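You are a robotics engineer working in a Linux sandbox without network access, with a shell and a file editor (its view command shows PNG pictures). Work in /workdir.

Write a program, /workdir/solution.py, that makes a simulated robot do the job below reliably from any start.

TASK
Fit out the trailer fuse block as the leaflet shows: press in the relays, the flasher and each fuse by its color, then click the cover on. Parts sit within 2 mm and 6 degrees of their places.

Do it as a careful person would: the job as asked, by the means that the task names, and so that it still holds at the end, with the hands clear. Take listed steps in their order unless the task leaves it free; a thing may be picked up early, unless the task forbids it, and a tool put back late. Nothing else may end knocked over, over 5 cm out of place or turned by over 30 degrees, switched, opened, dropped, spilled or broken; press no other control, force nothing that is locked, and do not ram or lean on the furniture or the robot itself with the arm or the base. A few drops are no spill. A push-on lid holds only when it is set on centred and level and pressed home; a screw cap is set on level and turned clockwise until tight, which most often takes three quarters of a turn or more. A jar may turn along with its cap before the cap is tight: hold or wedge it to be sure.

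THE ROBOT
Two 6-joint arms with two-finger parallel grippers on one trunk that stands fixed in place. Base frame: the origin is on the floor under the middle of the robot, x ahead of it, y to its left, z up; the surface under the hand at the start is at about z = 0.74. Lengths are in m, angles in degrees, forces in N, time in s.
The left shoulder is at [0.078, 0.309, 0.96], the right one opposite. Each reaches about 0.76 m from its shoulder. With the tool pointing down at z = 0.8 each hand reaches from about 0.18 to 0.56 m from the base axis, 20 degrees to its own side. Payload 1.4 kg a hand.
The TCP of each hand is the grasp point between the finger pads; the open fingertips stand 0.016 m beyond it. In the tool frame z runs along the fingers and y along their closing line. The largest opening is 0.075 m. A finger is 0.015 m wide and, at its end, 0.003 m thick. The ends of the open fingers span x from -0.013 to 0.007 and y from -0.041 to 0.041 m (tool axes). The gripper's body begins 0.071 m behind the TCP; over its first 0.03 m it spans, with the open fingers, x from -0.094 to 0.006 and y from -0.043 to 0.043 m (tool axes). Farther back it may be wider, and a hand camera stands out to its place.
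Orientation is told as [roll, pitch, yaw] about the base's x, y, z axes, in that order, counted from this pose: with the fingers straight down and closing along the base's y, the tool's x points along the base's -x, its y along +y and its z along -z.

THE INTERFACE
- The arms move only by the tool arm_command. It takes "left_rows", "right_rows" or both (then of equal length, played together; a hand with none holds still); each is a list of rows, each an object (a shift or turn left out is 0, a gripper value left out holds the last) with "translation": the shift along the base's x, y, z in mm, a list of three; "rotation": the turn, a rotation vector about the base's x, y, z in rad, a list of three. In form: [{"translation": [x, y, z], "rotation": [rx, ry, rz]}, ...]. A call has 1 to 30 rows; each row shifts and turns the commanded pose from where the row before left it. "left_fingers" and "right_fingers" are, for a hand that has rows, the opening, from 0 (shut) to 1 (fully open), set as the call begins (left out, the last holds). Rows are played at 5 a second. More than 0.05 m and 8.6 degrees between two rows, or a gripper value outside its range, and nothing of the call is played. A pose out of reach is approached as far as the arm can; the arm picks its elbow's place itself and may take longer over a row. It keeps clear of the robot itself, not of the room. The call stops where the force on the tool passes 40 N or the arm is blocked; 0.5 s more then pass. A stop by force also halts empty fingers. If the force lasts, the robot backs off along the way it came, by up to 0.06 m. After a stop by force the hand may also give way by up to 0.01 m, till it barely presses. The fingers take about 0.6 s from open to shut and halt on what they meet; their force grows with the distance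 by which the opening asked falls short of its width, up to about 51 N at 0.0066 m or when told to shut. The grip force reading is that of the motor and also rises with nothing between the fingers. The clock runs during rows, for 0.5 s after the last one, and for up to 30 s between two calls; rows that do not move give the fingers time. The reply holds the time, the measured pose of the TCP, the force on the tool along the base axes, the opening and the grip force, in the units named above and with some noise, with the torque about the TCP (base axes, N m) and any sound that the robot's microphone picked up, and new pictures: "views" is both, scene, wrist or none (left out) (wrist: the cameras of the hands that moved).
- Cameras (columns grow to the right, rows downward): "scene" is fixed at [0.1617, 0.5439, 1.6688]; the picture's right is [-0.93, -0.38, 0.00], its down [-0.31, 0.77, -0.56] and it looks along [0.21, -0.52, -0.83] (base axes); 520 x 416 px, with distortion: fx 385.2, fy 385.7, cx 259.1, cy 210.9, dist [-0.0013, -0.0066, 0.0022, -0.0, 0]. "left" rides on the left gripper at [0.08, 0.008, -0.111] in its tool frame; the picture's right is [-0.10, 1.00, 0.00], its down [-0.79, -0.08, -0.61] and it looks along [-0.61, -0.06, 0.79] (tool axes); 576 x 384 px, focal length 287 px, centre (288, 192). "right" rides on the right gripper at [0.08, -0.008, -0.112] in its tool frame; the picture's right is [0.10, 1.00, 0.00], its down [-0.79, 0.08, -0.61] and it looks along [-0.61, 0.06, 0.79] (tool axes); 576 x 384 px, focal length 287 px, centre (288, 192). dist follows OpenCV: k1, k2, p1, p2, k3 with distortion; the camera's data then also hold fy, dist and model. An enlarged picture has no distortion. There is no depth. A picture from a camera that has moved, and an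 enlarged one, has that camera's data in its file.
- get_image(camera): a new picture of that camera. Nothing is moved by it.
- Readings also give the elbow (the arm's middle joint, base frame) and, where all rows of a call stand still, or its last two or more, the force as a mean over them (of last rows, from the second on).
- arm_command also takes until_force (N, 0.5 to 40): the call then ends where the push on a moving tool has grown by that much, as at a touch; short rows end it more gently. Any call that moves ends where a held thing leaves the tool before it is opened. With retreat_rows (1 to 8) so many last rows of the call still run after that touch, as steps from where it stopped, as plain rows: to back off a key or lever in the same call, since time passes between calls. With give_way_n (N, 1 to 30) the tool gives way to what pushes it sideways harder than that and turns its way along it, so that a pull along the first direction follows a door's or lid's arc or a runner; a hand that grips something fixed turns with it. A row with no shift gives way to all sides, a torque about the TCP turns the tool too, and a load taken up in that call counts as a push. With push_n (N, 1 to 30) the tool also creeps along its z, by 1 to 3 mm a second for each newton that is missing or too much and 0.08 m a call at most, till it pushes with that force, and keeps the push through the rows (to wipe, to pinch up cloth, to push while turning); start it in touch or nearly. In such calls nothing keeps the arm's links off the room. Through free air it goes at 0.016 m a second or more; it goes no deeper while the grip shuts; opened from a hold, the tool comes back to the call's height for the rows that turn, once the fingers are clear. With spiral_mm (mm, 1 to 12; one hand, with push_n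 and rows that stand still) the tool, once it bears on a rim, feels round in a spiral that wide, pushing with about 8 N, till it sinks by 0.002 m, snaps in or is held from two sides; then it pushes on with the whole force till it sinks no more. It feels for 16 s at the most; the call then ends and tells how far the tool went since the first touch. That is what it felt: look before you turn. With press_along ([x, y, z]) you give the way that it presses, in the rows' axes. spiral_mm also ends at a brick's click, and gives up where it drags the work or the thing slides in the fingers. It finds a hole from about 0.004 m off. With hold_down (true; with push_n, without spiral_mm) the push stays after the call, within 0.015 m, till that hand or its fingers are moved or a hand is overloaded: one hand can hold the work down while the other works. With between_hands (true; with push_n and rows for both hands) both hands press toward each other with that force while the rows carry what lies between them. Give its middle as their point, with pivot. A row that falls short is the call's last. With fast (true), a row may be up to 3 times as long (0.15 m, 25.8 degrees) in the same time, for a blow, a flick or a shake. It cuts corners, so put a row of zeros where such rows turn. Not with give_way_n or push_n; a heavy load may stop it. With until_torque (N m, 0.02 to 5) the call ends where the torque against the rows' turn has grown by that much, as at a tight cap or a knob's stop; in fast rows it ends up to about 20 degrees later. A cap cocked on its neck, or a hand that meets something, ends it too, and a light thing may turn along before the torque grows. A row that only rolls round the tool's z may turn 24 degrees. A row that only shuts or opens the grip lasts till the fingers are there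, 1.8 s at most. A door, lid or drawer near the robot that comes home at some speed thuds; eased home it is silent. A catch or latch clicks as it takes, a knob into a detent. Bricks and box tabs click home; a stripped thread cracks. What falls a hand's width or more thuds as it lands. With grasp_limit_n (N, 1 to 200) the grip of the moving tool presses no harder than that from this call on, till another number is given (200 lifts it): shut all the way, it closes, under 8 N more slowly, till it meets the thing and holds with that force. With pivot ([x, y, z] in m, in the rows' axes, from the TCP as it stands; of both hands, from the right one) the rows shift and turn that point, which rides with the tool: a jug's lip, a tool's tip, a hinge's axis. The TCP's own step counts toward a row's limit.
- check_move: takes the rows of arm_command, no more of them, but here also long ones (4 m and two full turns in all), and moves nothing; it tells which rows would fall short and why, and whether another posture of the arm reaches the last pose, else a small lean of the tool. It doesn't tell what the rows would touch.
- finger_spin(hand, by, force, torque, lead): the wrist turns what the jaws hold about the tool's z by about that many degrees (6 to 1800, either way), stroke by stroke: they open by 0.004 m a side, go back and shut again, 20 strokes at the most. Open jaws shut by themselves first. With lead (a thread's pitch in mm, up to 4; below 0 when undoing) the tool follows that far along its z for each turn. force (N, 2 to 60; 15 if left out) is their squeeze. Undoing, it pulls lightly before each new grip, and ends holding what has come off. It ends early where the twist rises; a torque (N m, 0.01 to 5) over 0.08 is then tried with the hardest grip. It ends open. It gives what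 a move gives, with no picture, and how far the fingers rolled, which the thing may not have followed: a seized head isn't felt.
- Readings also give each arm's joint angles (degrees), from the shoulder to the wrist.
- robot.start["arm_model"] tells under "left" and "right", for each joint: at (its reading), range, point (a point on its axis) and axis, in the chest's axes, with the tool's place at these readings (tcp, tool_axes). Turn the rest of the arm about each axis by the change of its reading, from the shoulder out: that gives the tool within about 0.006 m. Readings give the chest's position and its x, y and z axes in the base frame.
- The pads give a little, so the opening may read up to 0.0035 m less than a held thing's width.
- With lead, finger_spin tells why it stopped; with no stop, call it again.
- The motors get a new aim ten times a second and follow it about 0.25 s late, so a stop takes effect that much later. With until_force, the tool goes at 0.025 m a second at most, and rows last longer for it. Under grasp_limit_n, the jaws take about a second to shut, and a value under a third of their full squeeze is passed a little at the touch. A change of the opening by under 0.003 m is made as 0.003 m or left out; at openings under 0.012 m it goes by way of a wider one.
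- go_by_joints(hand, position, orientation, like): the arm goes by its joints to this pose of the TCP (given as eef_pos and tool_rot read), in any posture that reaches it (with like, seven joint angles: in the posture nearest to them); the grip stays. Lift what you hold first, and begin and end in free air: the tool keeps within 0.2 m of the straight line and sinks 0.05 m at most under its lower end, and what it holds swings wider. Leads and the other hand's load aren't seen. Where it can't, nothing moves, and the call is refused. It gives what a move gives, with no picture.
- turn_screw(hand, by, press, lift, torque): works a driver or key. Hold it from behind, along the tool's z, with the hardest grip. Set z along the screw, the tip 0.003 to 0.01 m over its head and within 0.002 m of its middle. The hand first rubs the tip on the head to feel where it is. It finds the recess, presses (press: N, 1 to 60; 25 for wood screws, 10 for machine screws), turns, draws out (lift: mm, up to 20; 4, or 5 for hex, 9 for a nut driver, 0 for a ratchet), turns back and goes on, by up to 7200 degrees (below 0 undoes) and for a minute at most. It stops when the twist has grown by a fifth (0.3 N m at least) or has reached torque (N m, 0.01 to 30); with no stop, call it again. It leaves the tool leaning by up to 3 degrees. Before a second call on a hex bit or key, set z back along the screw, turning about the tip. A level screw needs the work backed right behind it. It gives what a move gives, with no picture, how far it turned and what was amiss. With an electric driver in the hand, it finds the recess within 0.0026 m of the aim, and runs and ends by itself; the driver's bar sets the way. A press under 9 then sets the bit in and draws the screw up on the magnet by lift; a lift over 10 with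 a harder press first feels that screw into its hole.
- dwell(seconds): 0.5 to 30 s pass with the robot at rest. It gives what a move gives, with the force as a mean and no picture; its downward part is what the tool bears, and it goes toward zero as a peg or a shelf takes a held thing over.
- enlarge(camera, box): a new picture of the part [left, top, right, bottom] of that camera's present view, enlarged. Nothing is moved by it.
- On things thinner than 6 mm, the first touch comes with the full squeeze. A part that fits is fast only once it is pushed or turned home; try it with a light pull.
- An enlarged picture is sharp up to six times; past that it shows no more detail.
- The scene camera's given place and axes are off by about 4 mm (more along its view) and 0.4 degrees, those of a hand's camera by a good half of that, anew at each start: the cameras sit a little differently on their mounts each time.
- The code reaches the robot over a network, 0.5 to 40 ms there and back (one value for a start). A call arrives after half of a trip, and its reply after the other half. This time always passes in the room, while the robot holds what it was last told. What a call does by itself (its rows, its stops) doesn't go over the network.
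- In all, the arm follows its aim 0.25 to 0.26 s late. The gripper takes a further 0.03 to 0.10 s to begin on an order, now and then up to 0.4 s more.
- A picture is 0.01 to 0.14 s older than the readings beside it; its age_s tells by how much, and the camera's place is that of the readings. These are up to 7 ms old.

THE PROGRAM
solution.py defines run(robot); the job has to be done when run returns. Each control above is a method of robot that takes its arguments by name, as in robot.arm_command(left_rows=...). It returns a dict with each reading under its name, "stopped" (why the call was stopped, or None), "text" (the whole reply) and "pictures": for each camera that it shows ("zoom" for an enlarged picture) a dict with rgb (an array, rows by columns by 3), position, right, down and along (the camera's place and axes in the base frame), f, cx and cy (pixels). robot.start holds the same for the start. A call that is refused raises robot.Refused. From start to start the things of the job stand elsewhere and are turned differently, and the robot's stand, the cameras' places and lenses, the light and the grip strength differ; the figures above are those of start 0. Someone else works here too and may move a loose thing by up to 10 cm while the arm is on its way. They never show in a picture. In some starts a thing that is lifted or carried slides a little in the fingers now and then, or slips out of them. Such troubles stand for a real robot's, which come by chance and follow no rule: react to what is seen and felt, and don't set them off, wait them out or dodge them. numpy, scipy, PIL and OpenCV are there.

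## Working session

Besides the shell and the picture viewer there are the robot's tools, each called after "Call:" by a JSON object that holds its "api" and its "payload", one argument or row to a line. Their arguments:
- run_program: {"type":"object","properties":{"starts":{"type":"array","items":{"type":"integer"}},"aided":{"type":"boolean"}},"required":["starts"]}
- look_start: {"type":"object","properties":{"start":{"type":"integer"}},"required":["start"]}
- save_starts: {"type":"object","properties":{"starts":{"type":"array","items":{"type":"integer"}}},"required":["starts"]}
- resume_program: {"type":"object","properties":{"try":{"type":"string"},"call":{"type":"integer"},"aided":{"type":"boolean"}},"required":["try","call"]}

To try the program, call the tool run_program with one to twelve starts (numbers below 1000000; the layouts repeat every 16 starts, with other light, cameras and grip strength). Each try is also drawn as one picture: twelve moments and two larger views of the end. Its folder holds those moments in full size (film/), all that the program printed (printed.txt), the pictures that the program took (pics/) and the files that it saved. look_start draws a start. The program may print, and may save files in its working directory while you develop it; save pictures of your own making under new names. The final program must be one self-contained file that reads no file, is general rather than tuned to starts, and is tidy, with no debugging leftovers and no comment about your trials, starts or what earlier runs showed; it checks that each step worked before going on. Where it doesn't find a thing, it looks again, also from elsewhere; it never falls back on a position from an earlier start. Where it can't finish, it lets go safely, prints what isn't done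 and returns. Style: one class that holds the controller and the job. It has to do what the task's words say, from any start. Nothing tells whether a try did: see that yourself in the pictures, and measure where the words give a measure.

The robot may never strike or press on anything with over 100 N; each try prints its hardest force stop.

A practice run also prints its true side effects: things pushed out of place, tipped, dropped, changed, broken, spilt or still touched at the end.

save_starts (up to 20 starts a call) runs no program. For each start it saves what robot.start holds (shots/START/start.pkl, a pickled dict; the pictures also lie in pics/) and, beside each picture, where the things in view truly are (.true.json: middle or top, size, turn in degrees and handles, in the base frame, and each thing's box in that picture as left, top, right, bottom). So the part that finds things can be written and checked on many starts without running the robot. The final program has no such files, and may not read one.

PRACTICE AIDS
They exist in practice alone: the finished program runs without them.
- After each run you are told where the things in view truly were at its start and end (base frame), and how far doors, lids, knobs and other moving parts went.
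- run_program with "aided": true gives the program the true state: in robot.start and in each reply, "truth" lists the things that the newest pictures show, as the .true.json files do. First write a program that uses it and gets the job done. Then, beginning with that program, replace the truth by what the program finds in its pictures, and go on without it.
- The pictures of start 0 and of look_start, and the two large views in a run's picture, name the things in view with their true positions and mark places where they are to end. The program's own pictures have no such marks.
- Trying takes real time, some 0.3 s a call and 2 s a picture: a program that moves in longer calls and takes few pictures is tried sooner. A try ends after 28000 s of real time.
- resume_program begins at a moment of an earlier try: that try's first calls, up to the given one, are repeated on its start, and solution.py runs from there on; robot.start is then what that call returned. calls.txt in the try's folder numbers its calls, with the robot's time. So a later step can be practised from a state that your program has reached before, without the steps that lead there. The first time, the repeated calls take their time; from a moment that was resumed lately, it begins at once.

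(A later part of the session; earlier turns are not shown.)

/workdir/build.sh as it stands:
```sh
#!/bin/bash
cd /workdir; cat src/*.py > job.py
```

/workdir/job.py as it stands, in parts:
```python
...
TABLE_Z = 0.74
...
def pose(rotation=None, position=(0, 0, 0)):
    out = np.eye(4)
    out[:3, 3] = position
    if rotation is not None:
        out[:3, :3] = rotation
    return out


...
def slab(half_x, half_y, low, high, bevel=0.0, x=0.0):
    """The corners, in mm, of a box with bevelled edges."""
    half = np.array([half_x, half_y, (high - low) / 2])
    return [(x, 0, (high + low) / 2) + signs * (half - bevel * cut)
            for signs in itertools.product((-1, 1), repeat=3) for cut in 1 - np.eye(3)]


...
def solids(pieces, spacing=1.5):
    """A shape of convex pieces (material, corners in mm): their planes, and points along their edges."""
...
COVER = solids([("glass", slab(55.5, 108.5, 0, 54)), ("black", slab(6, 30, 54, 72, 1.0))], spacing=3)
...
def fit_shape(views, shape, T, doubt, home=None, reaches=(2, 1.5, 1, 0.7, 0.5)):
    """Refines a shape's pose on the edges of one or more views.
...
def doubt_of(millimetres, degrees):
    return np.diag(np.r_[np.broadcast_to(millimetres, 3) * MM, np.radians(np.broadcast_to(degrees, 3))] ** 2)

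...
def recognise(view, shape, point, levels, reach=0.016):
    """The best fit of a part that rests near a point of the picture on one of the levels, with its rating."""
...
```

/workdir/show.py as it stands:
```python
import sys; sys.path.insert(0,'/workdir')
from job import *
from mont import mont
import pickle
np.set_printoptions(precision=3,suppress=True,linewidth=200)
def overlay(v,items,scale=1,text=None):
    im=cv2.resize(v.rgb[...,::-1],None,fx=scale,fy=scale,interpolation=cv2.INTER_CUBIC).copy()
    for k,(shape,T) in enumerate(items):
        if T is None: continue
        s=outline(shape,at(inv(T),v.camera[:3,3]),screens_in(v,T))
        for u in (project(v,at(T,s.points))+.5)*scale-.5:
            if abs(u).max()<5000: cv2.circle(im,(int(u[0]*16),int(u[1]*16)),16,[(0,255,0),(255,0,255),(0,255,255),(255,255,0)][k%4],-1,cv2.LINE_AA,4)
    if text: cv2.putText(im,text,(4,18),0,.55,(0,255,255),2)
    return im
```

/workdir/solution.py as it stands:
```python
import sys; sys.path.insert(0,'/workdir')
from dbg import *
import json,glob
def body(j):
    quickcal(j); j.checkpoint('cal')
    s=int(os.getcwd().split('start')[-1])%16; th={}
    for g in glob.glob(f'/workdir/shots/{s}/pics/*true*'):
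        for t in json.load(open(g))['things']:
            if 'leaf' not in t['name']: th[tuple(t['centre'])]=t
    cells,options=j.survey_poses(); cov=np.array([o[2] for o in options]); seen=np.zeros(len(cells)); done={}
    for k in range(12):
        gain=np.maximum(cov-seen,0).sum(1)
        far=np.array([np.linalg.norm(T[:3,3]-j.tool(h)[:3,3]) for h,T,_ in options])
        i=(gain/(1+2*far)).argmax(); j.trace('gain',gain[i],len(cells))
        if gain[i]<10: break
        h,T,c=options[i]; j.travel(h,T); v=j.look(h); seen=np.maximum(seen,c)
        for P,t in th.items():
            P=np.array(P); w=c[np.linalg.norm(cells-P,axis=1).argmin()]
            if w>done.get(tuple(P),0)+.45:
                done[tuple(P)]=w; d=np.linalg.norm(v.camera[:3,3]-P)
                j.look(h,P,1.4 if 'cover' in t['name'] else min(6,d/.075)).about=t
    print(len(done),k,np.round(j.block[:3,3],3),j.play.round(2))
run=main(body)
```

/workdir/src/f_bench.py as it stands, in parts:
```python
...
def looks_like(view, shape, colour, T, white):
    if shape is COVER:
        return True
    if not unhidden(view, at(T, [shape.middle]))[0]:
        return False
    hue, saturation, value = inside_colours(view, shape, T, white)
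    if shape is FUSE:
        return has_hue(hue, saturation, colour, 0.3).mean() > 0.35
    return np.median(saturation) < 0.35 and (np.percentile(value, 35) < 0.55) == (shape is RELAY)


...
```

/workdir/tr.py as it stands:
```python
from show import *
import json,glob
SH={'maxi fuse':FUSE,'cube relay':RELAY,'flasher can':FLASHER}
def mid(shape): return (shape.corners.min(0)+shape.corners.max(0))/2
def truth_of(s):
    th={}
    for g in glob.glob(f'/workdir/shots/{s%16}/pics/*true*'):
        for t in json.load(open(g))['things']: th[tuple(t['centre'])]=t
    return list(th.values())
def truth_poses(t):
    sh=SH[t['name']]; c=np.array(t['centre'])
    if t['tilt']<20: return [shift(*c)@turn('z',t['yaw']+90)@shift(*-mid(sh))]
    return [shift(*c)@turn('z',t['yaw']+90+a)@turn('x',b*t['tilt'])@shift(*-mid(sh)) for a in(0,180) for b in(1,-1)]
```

```bash
cd /workdir; sed -i 's/return np.median(saturation) < 0.35 and (np.percentile(value, 35) < 0.55) == (shape is RELAY)/return np.median(saturation) < 0.4 and (shape is FLASHER or np.percentile(value, 35) < 0.6)/' src/f_bench.py; ./build.sh; python3 t20.py fuse .4; cp v/a.png v/b.png;  python3 t20.py cover .4
```

```text
32 0.72 e-3,-5,-3 a1 | 0.27 e-12,-5,11 a7 | 0.76 e-10,1,2 a3 | 0.24X e-15,-18,13 a82 | 0.49 e-9,-0,-1 a3 | 0.80 e10,-6,0 a2
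33 0.65 e3,1,-1 a2 | 0.70 e3,0,-1 a2 | 0.73 e-3,-3,-1 a2 | 0.77 e-2,1,-3 a1 | 0.78 e-2,1,-2 a0 | 0.44 e-1,-2,-7 a3
34 0.73 e-2,1,-1 a1 | 0.73 e-0,2,-2 a2 | 0.64 e-1,8,-1 a2 | 0.67 e2,8,-2 a1 | 0.23 e-3,16,12 a89 | 0.63 e-1,10,-3 a1
35 0.72 e-2,0,-0 a2 | 0.71 e-3,-1,-0 a1 | 0.84 e-3,-2,-0 a2 | 0.44 e1,-3,-7 a2 | 0.76 e-1,-2,-1 a2 | 0.64 e-1,0,-1 a2
36 0.78 e-2,4,-1 a2 | 0.72 e-0,3,-1 a1 | 0.76 e-1,1,-1 a1 | 0.62 e-3,3,-1 a1 | 0.63 e-1,2,-2 a2 | 0.62 e-4,2,-1 a1
37 0.74 e-3,2,-2 a1 | 0.56 e-2,5,-5 a1 | 0.78 e-2,5,-1 a2 | 0.62 e-0,2,-0 a2 | 0.78 e-0,3,-2 a3 | 0.67 e-2,2,-2 a2
38 0.62 e-4,1,-2 a1 | 0.64 e-1,3,-0 a2 | 0.79 e-2,1,-0 a2 | 0.57 e-1,7,-1 a1 | 0.63 e-4,5,-2 a1 | 0.67 e-3,5,2 a1
39 0.74 e-0,1,-1 a2 | 0.70 e-1,-2,-1 a1 | 0.76 e-3,-4,-3 a3 | 0.74 e-2,3,-1 a2 | 0.55 e-3,3,-1 a3 | 0.78 e0,-2,-2 a2 | 0.69 e-2,-3,1 a1
41 0.73 e-2,2,-0 a2 | 0.76 e-1,2,-0 a2 | 0.54 e2,5,-6 a3 | 0.68 e0,5,-0 a3 | 0.74 e-0,5,-0 a1 | 0.43 e-1,4,-0 a5
44 0.60 e4,5,-6 a2 | 0.68 e7,5,-3 a2 | 0.64 e6,4,-2 a1 | 0.66 e3,5,-2 a2 | 0.65 e-4,4,-2 a3 | 0.66 e1,6,-3 a4
46 0.68 e-1,-1,-1 a4 | 0.78 e0,-2,-0 a2 | 0.21 e-22,-15,13 a85 | 0.82 e-4,1,0 a2 | 0.75 e-0,-0,-6 a3 | 0.12 e-8,14,13 a88 | 0.40 e-8,5,-1 a9
47 0.74 e3,-4,-0 a2 | 0.70 e3,1,-2 a1 | 0.68 e5,0,0 a1 | 0.80 e1,-3,0 a2 | 0.72 e1,-3,0 a1 | 0.64 e3,-3,-1 a2
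32 0.47 e1,-12,-5 a0
33 0.65 e-4,-1,-5 a-1
34 0.55 e-1,-1,-10 a-1
35 0.39 e0,0,-6 a-1
36 0.40 e0,1,-9 a1
37 0.62 e3,3,-4 a0
38 0.62 e-6,1,-4 a0
39 0.42 e-2,-3,-7 a-0
41 0.49 e1,4,-6 a0
44 0.45 e-3,-2,-7 a-1
46 0.52 e7,-3,-4 a1
47 0.61 e2,-7,-7 a0
```

```bash
cd /workdir; python3 -c "
import cv2,numpy as np
a=cv2.imread('v/a.png');b=cv2.imread('v/b.png');W=max(a.shape[1],b.shape[1])
f=lambda i:np.pad(i,((0,0),(0,W-i.shape[1]),(0,0)))
cv2.imwrite('v/a.png',np.vstack([f(b),f(a)]))"
```

```text
(no output)
```

View /workdir/v/a.png

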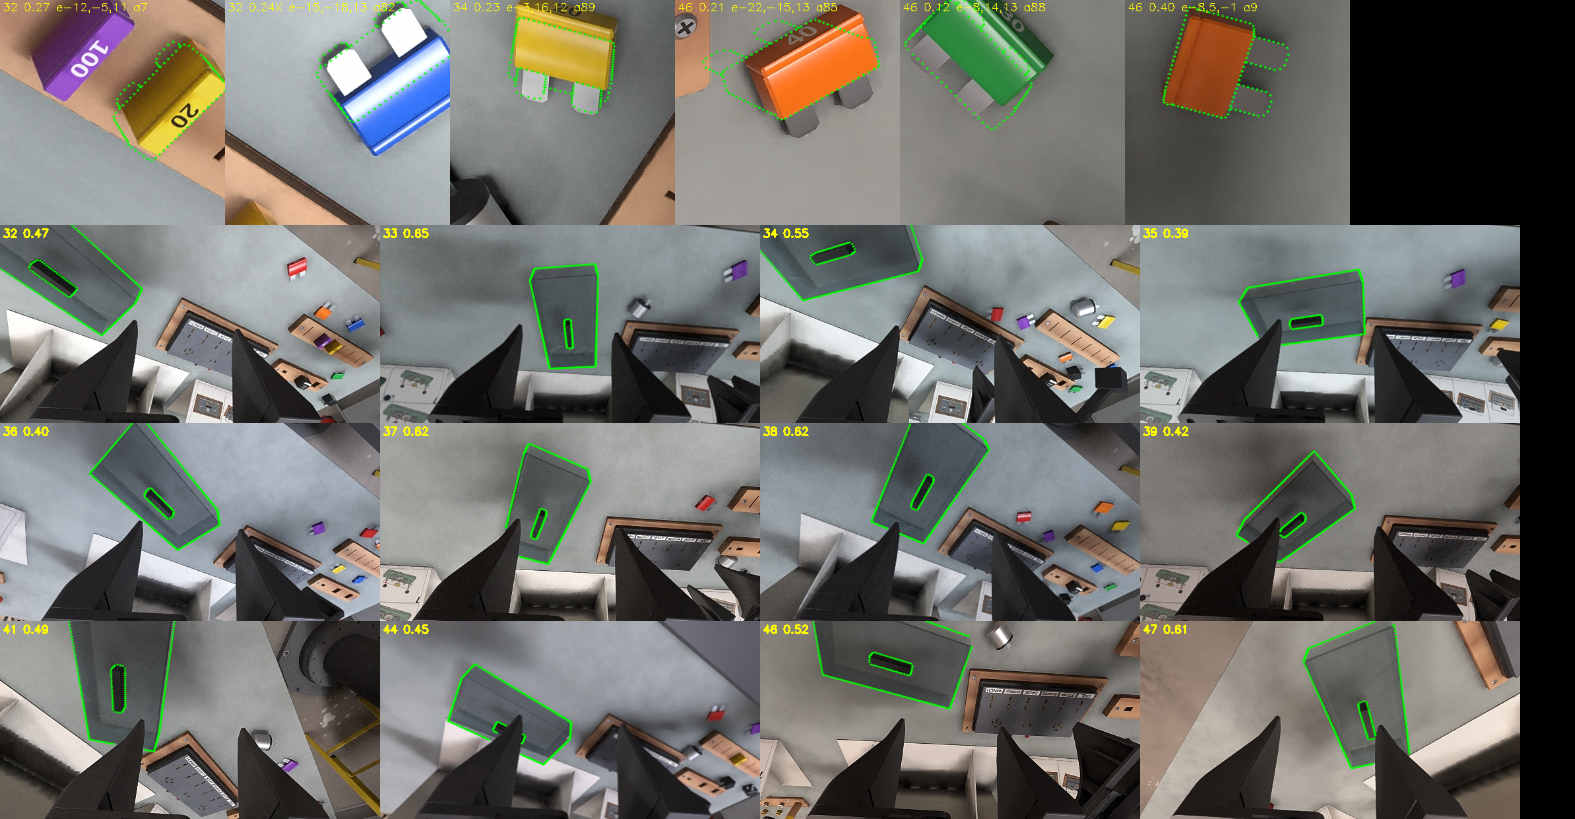

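```bash
cd /workdir; cat runs/013_start3/solution.py | head -50; grep -n "snap\|pop" runs/013_start3/trace.txt | cut -c1-330 | head -5; cat > t21.py <<'E'
from tr import *
import job
from scipy.optimize import minimize
D=[]
for d in sorted(glob.glob('runs/017_*'))[1:]:
    for v in pickle.load(open(d+'/views.pkl','rb')):
        if hasattr(v,'about') and 'cover' in v.about['name']:
            r,f=recognise(v,COVER,np.array(v.about['centre']),[TABLE_Z]); D.append((v,f.pose))
def q(p):
    sh=solids([("glass", slab(p[0],p[1],0,p[2])), ("black", slab(p[3],p[4],p[2],p[5],1.0))], spacing=3); o=[];z=[]
    for v,T in D:
        f=fit_shape([v],sh,T,doubt_of(20,3),reaches=(2,1.2,.8)); o.append([f.hits[f.piece==k].mean() for k in(0,1)]); z.append(f.pose[2,3])
    return np.mean(o,0),np.mean(z)
p=np.array([55.5,108.5,54,6,30,72.]); best=q(p); print(best)
for step in(2,1,.5):
    for i in(0,2,5,3,4,0,2,5):
        for s in(1,-1):
            while True:
                t=p.copy(); t[i]+=s*step; r=q(t)
                if r[0].sum()>best[0].sum(): p,best=t,r
                else: break
    print(p,best)
E
python3 t21.py
```

```text
import sys; sys.path.insert(0,'/workdir')
from dbg import *
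h='right'
def step(j,goal,learn=True,least=.07):
    a=j.arms[h]; d=inverse(h,goal)-j.links(h); way=np.sign(d)*(abs(d)>least)
    slack=PLAY*(way-a.trend)*abs(way)*[1,0,0,0,.5,1]
    aim=np.where(way!=0,a.motors+d+slack+np.where(way>0,*a.friction[::-1]),a.aim)
    m0=a.motors; ok=j.send(h,[aim])
    if learn and ok:
        for k in np.flatnonzero((a.motors-m0)*way>.12):
            s=int(way[k]>0); a.friction[s,k]+=.5*(aim[k]-a.motors[k]-a.friction[s,k])
    return ok
def body(j):
    j.restore('/workdir/runs/009_start3/state_end.pkl'); a=j.arms[h]
    a.friction=np.array([[-0.48, -1.4, -0.93, -1.52, -0.77, -0.83], [0.52, 0.76, 1.42, 1.0, 0.75, 0.68]])
    held=inv(tool_pose((0,0,.0235),0,15)@shift(x=.002))
    v=scr(j,j.look(h,at(j.tool(h)@held,[0,0,.004]),4))
    f=match_outline(v,FUSE,[j.tool(h)@held],.006)
    fit=fit_shape([v],FUSE,f[0][1],doubt_of((2,.5,2),(1,1.5,1)))
    held=inv(j.tool(h))@fit.pose
    def see():
        v=scr(j,j.look(h,at(j.block,[-.022,-.017,0]),1.7)); b=fit_block(v,inv(v.camera)@j.block); B=v.camera@b.pose
        j.block=B
        return j.block@shift(FUSE_ROW*MM,-.5*FUSE_PITCH*MM,0)
    def tip(S): return mmdeg(inv(S)@j.tool(h)@held@shift(z=-.0125))
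    def push(F):
        J=jacobian(h,a.motors,at(j.tool(h)@held,[0,0,-.0125]))
        dq=np.degrees(np.linalg.solve(J,np.r_[0,0,-MM,0,0,0]))*np.sign(F)
        return j.send(h,[a.motors+np.degrees(-J[2]*F/STIFFNESS)+np.clip(abs(dq)/.01,0,1)*np.where(dq>0,*a.friction[::-1])]*2)
    S=see()
    j.glide(h,S@shift(0,0,.0125+.022)@inv(held),.01)
    for z in(16,11,7,3,0,-3,-6):
        if z in(16,7,3): S=see()
        step(j,S@shift(0,0,.0125+z*MM)@inv(held)); j.trace('tip',z,tip(S)); st(j,h,'  ')
    for F in(2,4,6,8,10,12,14,16,20,25,30,0,-1,-2,-3,-4,-6,-8,-10,-13,-16,-20):
        ok=push(F); j.trace('F',F,'tip',tip(S)); st(j,h,'   ')
        if F in(4,10,16,30,0,-6,-13): scr(j,j.look(h,S[:3,3],6))
        if F<0 and tip(S)[2]>3: break
    scr(j,j.look(h,S[:3,3],6))
run=main(body)
26:#21 t73.3     lag [-0.02  3.44  2.65  0.46 -0.3   0.05] tau [ 0.05 -4.88 -3.6  -0.56 -0.06  0.04] F [ 1.7  0.2 13.9] gap 0.0079 ['heard: snap']
56:#41 t87.4     lag [-0.02 -0.64 -0.56 -0.56  0.32 -0.13] tau [ 0.02  0.58  0.54  0.18  0.03 -0.04] F [-0.4  0.  -1.4] gap 0.0079 ['heard: pop']
(array([0.703, 0.498]), np.float64(0.7334095206060673))
[ 55.5 108.5  52.    6.   28.   72. ] (array([0.74, 0.57]), np.float64(0.7353585522063777))
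[ 55.5 108.5  51.    6.   29.   71. ] (array([0.758, 0.602]), np.float64(0.7366587356596564))
[ 55.  108.5  51.    6.   29.   71. ] (array([0.744, 0.644]), np.float64(0.7384152275029084))
```

```bash
cd /workdir && ls && wc -l src/*.py && cat build.sh
```

```text
__pycache__
build.sh
cal.pkl
dbg.py
dev.py
job.py
kin.py
mont.py
pics
runs
shots
show.py
solution.py
src
start0
t1.py
t10.py
t11.py
t12.py
t13.py
t14.py
t15.py
t16.py
t17.py
t18.py
t19.py
t2.py
t20.py
t21.py
t3.py
t4.py
t5.py
t6.py
t7.py
t8.py
t9.py
tr.py
v
vis.py
  206 src/a_geometry.py
  132 src/b_block.py
   67 src/c_room.py
   88 src/d_parts.py
  111 src/e_fit.py
  178 src/f_bench.py
  263 src/m_core.py
   94 src/n_cal.py
 1139 total
#!/bin/bash
cd /workdir; cat src/*.py > job.py
```

```bash
cd /workdir && cat src/a_geometry.py src/b_block.py src/c_room.py
```

```text
"""Fits out the trailer fuse block: relays, flasher, six fuses and the cover."""
import itertools
from types import SimpleNamespace

import cv2
import numpy as np
from scipy.ndimage import gaussian_filter1d
from scipy.optimize import least_squares
from scipy.spatial import ConvexHull
from scipy.spatial.transform import Rotation

MM = 0.001
HANDS = ("left", "right")
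SIDE = {"left": -1, "right": 1}
TABLE_Z = 0.74


# ---------------------------------------------------------------- poses

def rot(vector):
    return cv2.Rodrigues(np.asarray(vector, float))[0]


def rotvec(matrix):
    return Rotation.from_matrix(matrix).as_rotvec()


def pose(rotation=None, position=(0, 0, 0)):
    out = np.eye(4)
    out[:3, 3] = position
    if rotation is not None:
        out[:3, :3] = rotation
    return out


def shift(x=0.0, y=0.0, z=0.0):
    return pose(None, (x, y, z))


def turn(axis, degrees):
    return pose(rot(np.eye(3)["xyz".index(axis)] * np.radians(degrees)))


def twist(x):
    return pose(rot(x[3:6]), x[:3])


def untwist(T):
    return np.r_[T[:3, 3], rotvec(T[:3, :3])]


def inv(T):
    return pose(T[:3, :3].T, -T[:3, :3].T @ T[:3, 3])


def at(T, points):
    return np.asarray(points) @ T[:3, :3].T + T[:3, 3]


def unit(v):
    return v / np.maximum(np.linalg.norm(v, axis=-1, keepdims=True), 1e-12)


def angle_between(A, B):
    return np.degrees(np.linalg.norm(rotvec(A[:3, :3].T @ B[:3, :3])))


def between(A, B, t):
    """The pose at the fraction t of the straight way from A to B."""
    return pose(rot(t * rotvec(B[:3, :3] @ A[:3, :3].T)) @ A[:3, :3], A[:3, 3] + t * (B[:3, 3] - A[:3, 3]))


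def yaw_of(T):
    return np.degrees(np.arctan2(T[1, 0], T[0, 0]))


DOWN = pose(np.diag([-1.0, 1.0, -1.0]))


def tool_pose(position, yaw=0.0, lean=0.0):
    """Fingers down, turned by yaw; with a lean they point away from the camera's side."""
    return shift(*position) @ turn("z", yaw) @ turn("y", -lean) @ DOWN


# ---------------------------------------------------------------- the arms

SHOULDER = np.array([0.06, 0.3, 0.96])
LINKS = np.array([[0.02, 0, 0], [0, 0, 0.264], [0.245, 0, 0.06], [0.074, 0, 0], [0, 0, 0], [0.1663, 0, -0.044]])
FLANGE = np.array([[0, 0, 1.0], [0, 1, 0], [-1, 0, 0]])
LOWEST = np.array([-148, -88, 20, -88, 2, -118.0])
HIGHEST = np.array([173, 118, 175, 88, 178, 118.0])
FRICTION = np.array([0.5, 1.1, 1.1, 0.95, 0.8, 0.7])       # degrees by which a joint trails its aim
STIFFNESS = np.array([80, 80, 80, 10, 10, 10.0])           # N m / rad
PLAY = np.array([0.12, 0, 0, 0.2, 0.2, 0.2])               # usual degrees of backlash, to each side
SAG = np.array([0, 0.05, 0.07, 0.35, 0.35, 0])             # degrees per N m of weight
MASSES = np.array([1.4, 1.0, 0.45, 0.4, 0.6])
WIDEST = 0.075


def chain(hand, q):
    """The tool's pose, and a point and the direction of each joint's axis."""
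    s = SIDE[hand]
    axes = np.array([[0, 0, s], [0, 1, 0], [0, 1, 0], [0, 1, 0], [0, 0, -s], [s, 0, 0]], float)
    R, p = np.eye(3), SHOULDER * [1, -s, 1]
    points, directions = [], []
    for axis, angle, link in zip(axes, np.radians(q - np.array([0, 0, 90, 0, 90, 0])), LINKS):
        points.append(p)
        directions.append(R @ axis)
        R = R @ rot(axis * angle)
        p = p + R @ link
    return pose(R @ FLANGE, p), np.array(points), np.array(directions)


def forward(hand, q):
    return chain(hand, q)[0]


def jacobian(hand, q, point=None):
    T, points, axes = chain(hand, q)
    return np.vstack([np.cross(axes, (T[:3, 3] if point is None else point) - points).T, axes.T])


def inverse(hand, T):
    """Joint angles for one pose or for a stack of poses; NaN where the arm is too short."""
    s = SIDE[hand]
    R = T[..., :3, :3]
    wrist = T[..., :3, 3] - LINKS[5, 0] * R[..., 2] + LINKS[5, 2] * R[..., 0] - SHOULDER * [1, -s, 1]
    swing = np.arctan2(wrist[..., 1], wrist[..., 0])
    M = R @ FLANGE.T
    ahead = np.cos(swing)[..., None] * M[..., 0, :] + np.sin(swing)[..., None] * M[..., 1, :]
    aside = np.cos(swing)[..., None] * M[..., 1, :] - np.sin(swing)[..., None] * M[..., 0, :]
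    pitch = np.arctan2(-M[..., 2, 0], ahead[..., 0])
    x = np.hypot(wrist[..., 0], wrist[..., 1]) - LINKS[0, 0] - LINKS[3, 0] * np.cos(pitch)
    z = wrist[..., 2] + LINKS[3, 0] * np.sin(pitch)
    upper, fore = LINKS[1, 2], np.linalg.norm(LINKS[2])
    with np.errstate(invalid="ignore"):
        bend = np.arccos((x * x + z * z - upper ** 2 - fore ** 2) / (2 * upper * fore))
    lift = np.arctan2(x, z) - np.arctan2(fore * np.sin(bend), upper + fore * np.cos(bend))
    elbow = bend + np.arctan2(LINKS[2, 2], LINKS[2, 0])
    return np.degrees(np.stack([s * swing, lift, elbow, pitch - lift - elbow + np.pi / 2,
                                np.pi / 2 - s * np.arcsin(np.clip(aside[..., 0], -1, 1)),
                                s * np.arctan2(-aside[..., 2], aside[..., 1])], -1))


def joint_room(q):
    """Degrees that are left to the nearest joint limit."""
    return np.nan_to_num(np.minimum(q - LOWEST, HIGHEST - q).min(-1), nan=-99.0)


def give(hand, q, trend):
    """The degrees by which the links sag, and where in its backlash (-1 to 1) each of them rests."""
    T, points, axes = chain(hand, q)
    centres = np.vstack([(points[1:4] + points[2:5]) / 2, points[4] + np.outer([0.03, 0.08], T[:3, 2])])
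    weights = np.outer(MASSES, [0, 0, -9.81])
    load = np.array([axes[j] @ np.cross(centres - points[j], weights)[max(j - 1, 0):].sum(0) for j in range(6)])
    return SAG * load, np.clip(load / 0.1 - trend, -1, 1)


def nominal_mount(hand):
    s = SIDE[hand]
    u, _, v = np.linalg.svd(np.array([[0.0976 * s, 0.9952, 0], [-0.787, 0.077 * s, -0.6122],
                                      [-0.6092, 0.06 * s, 0.7907]]).T)
    return pose(u @ v, [0.0794, -0.00775 * s, -0.112])


# ---------------------------------------------------------------- pictures

PICTURE, FOCAL = np.array([576, 384]), 287.0


def pixels(view, points):
    """Where points, given in the camera's frame, lie in its picture."""
    return points[..., :2] / np.maximum(points[..., 2:], 1e-4) * view.f + view.centre


def project(view, points):
    return pixels(view, at(inv(view.camera), points))


def rays(view, uv):
    flat = (np.asarray(uv, float) - view.centre) / view.f
    return np.concatenate([flat, np.ones(flat.shape[:-1] + (1,))], -1) @ view.camera[:3, :3].T


def on_plane(view, uv, z):
    ray, eye = rays(view, uv), view.camera[:3, 3]
    return eye + ray * ((z - eye[2]) / np.minimum(ray[..., 2], -1e-3))[..., None]


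def sample(image, uv):
    flat = np.asarray(uv, np.float32).reshape(-1, 2)
    count = len(flat)
    flat = np.vstack([flat, np.zeros((-count % 256 or 256, 2), np.float32)]).reshape(-1, 256, 2)
    out = cv2.remap(image, flat, None, cv2.INTER_LINEAR, borderMode=cv2.BORDER_REPLICATE)
    return out.reshape((-1,) + image.shape[2:])[:count].reshape(np.shape(uv)[:-1] + image.shape[2:])


def in_picture(view, uv, margin=0):
    return ((uv >= margin) & (uv <= np.array(view.rgb.shape[1::-1]) - 1 - margin)).all(-1)


def peak_place(values, index):
    """The position of each row's peak at index, to a fraction of a step."""
    rows = np.arange(len(values))
    before, top, after = (values[rows, index + k] for k in (-1, 0, 1))
    return index + np.clip(0.5 * (before - after) / np.minimum(before - 2 * top + after, -1e-6), -1, 1)

# ---------------------------------------------------------------- the block
# Its frame lies in the middle of its top: x from the labels to the relays, y to the left.

BLOCK_HEIGHT = 0.037
FUSE_ROW, RELAY_ROW = -22.0, 26.2
FUSE_PITCH, RELAY_SPACING = 34.0, 64.9
LABELS = np.array([[-44.55, (2.5 - i) * FUSE_PITCH, 0] for i in range(6)]) * MM


def block_marks():
    """Points on the rims of the labels (bright) and the slots (dark), with their outward normals."""
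    marks = [(x / MM, y / MM, 4.14, 15.13, 1) for x, y, _ in LABELS]
    marks += [(FUSE_ROW + dx, y / MM, 5.15, 1.7, -1) for _, y, _ in LABELS for dx in (-8.15, 8.15)]
    for side in (-1, 1):
        y = side * RELAY_SPACING
        marks += [(RELAY_ROW + dx, y + dy, 4.25, 1.65, -1) for dx, dy in ((-1, -8.4), (-1, 8.4), (-7, 0))]
        marks += [(RELAY_ROW + 8, y, 1.65, 4.25, -1), (RELAY_ROW, side * 6.0, 4.25, 1.65, -1)]
    rows = []
    for x, y, a, b, shade in marks:
        along_x, along_y = (3, 8) if shade > 0 else (3, 1) if a > b else (1, 3)
        for s in (-1, 1):
            rows += [(x + s * a, y + 0.9 * b * ((2 * k + 1) / along_y - 1), 0, s, 0, 0, shade) for k in range(along_y)]
            rows += [(x + 0.9 * a * ((2 * k + 1) / along_x - 1), y + s * b, 0, 0, s, 0, shade) for k in range(along_x)]
    rows = np.array(rows)
    return SimpleNamespace(points=rows[:, :3] * MM, normals=rows[:, 3:6], bright=rows[:, 6] > 0)


MARKS = block_marks()


def fit_block(view, T, reaches=(4, 3, 2, 1, 1), visible=None):
    """Refines the block's pose T in the camera's frame; also gives its information matrix and support."""
    image = cv2.GaussianBlur(view.rgb.astype(np.float32), (0, 0), 0.6)
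    light, blue = image.mean(2), 2 * image[..., 2] - 1.1 * image[..., 0]
    keep = slice(None) if visible is None else visible
    points, normals, bright = MARKS.points[keep], MARKS.normals[keep], MARKS.bright[keep]
    tangents = np.cross(normals, [0, 0, 1.0])
    start = T
    for reach in np.array(reaches) * MM:
        steps = np.linspace(-1, 1, 41) * (reach + 0.8 * MM)
        probes = (points[:, None, None] + normals[:, None, None] * steps[:, None, None]
                  + tangents[:, None, None] * np.array([[-0.7], [0], [0.7]]) * MM)
        uv = pixels(view, at(T, probes))
        profile = np.where(bright[:, None], -sample(light, uv).mean(2), sample(blue, uv).mean(2))
        width = max(0.3 * MM, reach / 6) / (steps[1] - steps[0])
        slope = gaussian_filter1d(profile, width, axis=1, order=1, mode="nearest") * width * 2.5
        best = np.clip((slope * np.exp(-0.35 * (steps / reach) ** 2)).argmax(1), 1, 39)
        ok = (in_picture(view, uv, 1).all((1, 2)) & (best > 1) & (best < 39)
              & (slope[np.arange(len(best)), best] > np.where(bright, 20, 10)))
        if ok.sum() < 30:
            return None
        found = points + normals * (steps[0] + peak_place(slope, best) * (steps[1] - steps[0]))[:, None]
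        planes = unit(np.cross(at(T, found[ok]), tangents[ok] @ T[:3, :3].T))
        swell = np.zeros(2)
        for k in range(6):
            local = planes @ T[:3, :3]
            grow = (local * normals[ok]).sum(1)[:, None] * np.c_[bright[ok], ~bright[ok]]
            miss = (at(T, points[ok]) * planes).sum(1) + grow @ swell
            J = np.c_[local, np.cross(points[ok], local), grow]
            weight = 1 / (1 + (miss / (reach * (0.5 if k < 2 else 0.25))) ** 2) ** 2 / (0.3 * MM) ** 2
            prior = 1 / np.array([0.02] * 3 + [0.1] * 3 + [0.1 * MM] * 2) ** 2
            information = J.T @ (J * weight[:, None]) + np.diag(prior)
            x = -np.linalg.solve(information, J.T @ (weight * miss) + prior * np.r_[untwist(inv(start) @ T), swell])
            T, swell = T @ twist(x), swell + x[6:]
    good = abs(miss) < 0.4 * MM
    return SimpleNamespace(pose=T, spread=np.linalg.inv(information)[:6, :6], support=int(good.sum()),
                           slots=int((good & ~bright[ok]).sum()))


def find_block(view, guess, span=0.04):
    """Looks for the row of white labels around a guess of the block's pose in the camera's frame."""
    x, y = np.meshgrid(np.arange(-0.06 - span, 0.06 + span, MM), np.arange(-0.11 - span, 0.11 + span, MM),
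                       indexing="ij")
    uv = pixels(view, at(guess, np.dstack([x, y, 0 * x])))
    white = cv2.morphologyEx(np.log(sample(view.rgb.min(2).astype(np.float32), uv) + 10),
                             cv2.MORPH_CLOSE, np.ones((7, 1)))
    white = cv2.morphologyEx(white, cv2.MORPH_TOPHAT, np.ones((15, 15)))
    _, _, stats, centres = cv2.connectedComponentsWithStats(((white > 0.45) & in_picture(view, uv)).astype(np.uint8),
                                                            connectivity=4)
    labels = np.array([[x[0, 0] + v * MM, y[0, 0] + u * MM, 0] for (u, v), (_, _, w, h, area) in zip(centres, stats)
                       if 120 < area < 420 and 22 < w < 40 and h < 19])
    row = []
    for first, second in itertools.permutations(labels, 2):
        pitch = second - first
        if 0.029 < np.linalg.norm(pitch) < 0.039 and pitch[1] < -0.026:
            k = np.round((labels - first) @ pitch / (pitch @ pitch))
            member = ((np.linalg.norm(labels - first - k[:, None] * pitch, axis=1) < 0.003 + 0.002 * abs(k))
                      & (k >= 0) & (k < 6))
            if member.sum() > len(row):
                row = np.c_[labels[member], k[member]]
    if len(row) < 2:
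        return None
    seen, index = pixels(view, at(guess, row[:, :3])), row[:, 3].astype(int)
    fits = []
    for first in range(6 - index.max()):
        def miss(x):
            error = pixels(view, at(guess @ twist(x), LABELS[index + first])) - seen
            return np.r_[error.ravel() * 570 / view.f, x / [span, span, 0.008, 0.04, 0.04, 0.1]]
        fits.append(fit_block(view, guess @ twist(least_squares(miss, np.zeros(6), x_scale=0.01).x)))
    return max((fit for fit in fits if fit and fit.support > 120 and fit.slots > 40),
               key=lambda fit: fit.support, default=None)


# ---------------------------------------------------------------- the fingers

FINGERTIPS = np.array([[5.1, -39.25, 16.0], [5.1, 39.25, 16.0]]) * MM


def find_fingertips(views, mount):
    """The pixels of the open fingers' ends: they stay dark while the room behind them changes."""
    image = np.sort([view.rgb.mean(2) for view in views], axis=0)[-2].astype(np.float32)
    dz, dy = np.meshgrid(np.arange(12, -16, -0.1), np.arange(-14, 14, 0.1), indexing="ij")
    found = []
    for tip in FINGERTIPS:
        uv = pixels(views[0], at(inv(mount), tip + np.dstack([0 * dy, dy, dz]) * MM))
        patch = sample(image, uv)
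        dark = np.percentile(patch, 3)
        level = dark + 0.25 * (np.percentile(patch, 75) - dark)
        for _ in range(2):
            _, blobs = cv2.connectedComponents((patch < level).astype(np.uint8))
            if not blobs[-1].any():
                return None
            finger = blobs == np.bincount(blobs[-1][blobs[-1] > 0]).argmax()
            row = int(finger.any(1).argmax())
            column = int(np.flatnonzero(finger[row]).mean())
            if not 20 < row < len(patch) - 40:
                return None
            level = (patch[row - 20:row - 10, column].mean() + patch[row + 15:row + 35, column].min()) / 2
        found.append(uv[row + 1, int(round(np.flatnonzero(finger[row + 8]).mean()))])
    return np.array(found)


# ---------------------------------------------------------------- room for the hands

def box(T, size):
    return SimpleNamespace(pose=T, inverse=inv(T), half=np.asarray(size, float) / 2)


def shape_box(shape, T):
    low, high = shape.corners.min(0), shape.corners.max(0)
    return box(T @ shift(*(low + high) / 2), high - low)


def box_distance(one, points):
    out = abs(at(one.inverse, points)) - one.half
    return np.linalg.norm(np.maximum(out, 0), axis=-1) + np.minimum(out.max(-1), 0)


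def hand_balls(gap):
    """Balls (x, y, z, radius) in the tool's frame that fill the fingers, the gripper and its camera."""
    balls = []
    for z, back in ((14.5, -6), (8, -12), (0, -19), (-10, -29), (-20, -40), (-30, -54), (-40, -71), (-50, -88),
                    (-66, -88)):
        radius = 1.5 + 0.105 * (14.5 - z)
        front = 5 + 0.06 * (16 - z) - radius
        for x in np.linspace(front, back, int((front - back) / (6 + radius)) + 2):
            balls += [(x, s * (gap / MM / 2 + radius), z, radius) for s in (-1, 1)]
    balls += [(x, y, -86, 16) for x in (-80, -44, -8) for y in (-30, 0, 30)]
    balls += [(-44, 0, -120, 34), (-44, 0, -166, 48), (88, 0, -120, 24), (50, 0, -128, 12), (15, 0, -130, 12)]
    return np.array(balls) * MM


def placed(poses, balls):
    """The centres of the balls for each of a stack of poses."""
    return balls[:, :3] @ poses[:, :3, :3].transpose(0, 2, 1) + poses[:, None, :3, 3]


def clearance(hand, poses, balls, boxes):
    """For a stack of tool poses, the least distance of the hand and the wrist from the boxes."""
    wrist = poses[:, :3, 3] - LINKS[5, 0] * poses[:, :3, 2] + LINKS[5, 2] * poses[:, :3, 0]
    across = unit(np.cross([0, 0, 1.0], wrist - SHOULDER * [1, -SIDE[hand], 1]))
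    motor = wrist + 0.06 * unit(np.cross(poses[:, :3, 2], across))
    centres, radii = np.concatenate([placed(poses, balls), motor[:, None]], 1), np.r_[balls[:, 3], 0.04]
    least = np.full(len(poses), 1.0)
    for one in boxes:
        near = box_distance(one, poses[:, :3, 3]) < np.minimum(least, 0.06) + 0.26
        if near.any():
            least[near] = np.minimum(least[near], (box_distance(one, centres[near]) - radii).min(1))
    return least


def arm_balls(hand, q, base):
    """Balls in the base frame that fill the whole arm."""
    T, joints, _ = chain(hand, q)
    links = [(*(a + (b - a) * t), 0.05) for a, b in zip(joints[1:4], joints[2:5]) for t in (0.25, 0.5, 0.75, 1)]
    return np.vstack([links, np.c_[at(T, COARSE_HAND[:, :3]), COARSE_HAND[:, 3]]]) + np.r_[base, 0]


def ball_distance(first, second):
    return (np.linalg.norm(first[:, None, :3] - second[:, :3], axis=2) - first[:, 3:] - second[:, 3]).min()


COARSE_HAND = np.array([(0, 0, 5, 35), (-25, 0, -40, 48), (-44, 0, -90, 60), (-44, 0, -150, 50), (85, 0, -120, 30),
                        (30, 0, -128, 20)]) * MM
TABLE = box(shift(0.5, 0, TABLE_Z - 0.1), (3, 3, 0.2))
STAND = [box(shift(0.04, 0, 0.83), (0.26, 0.89, 0.085))] + [box(shift(0.06, y, 0.95), (0.13, 0.12, 0.3))
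                                                            for y in (-0.3, 0.3)]
LEAFLET_LEAN = 25
```

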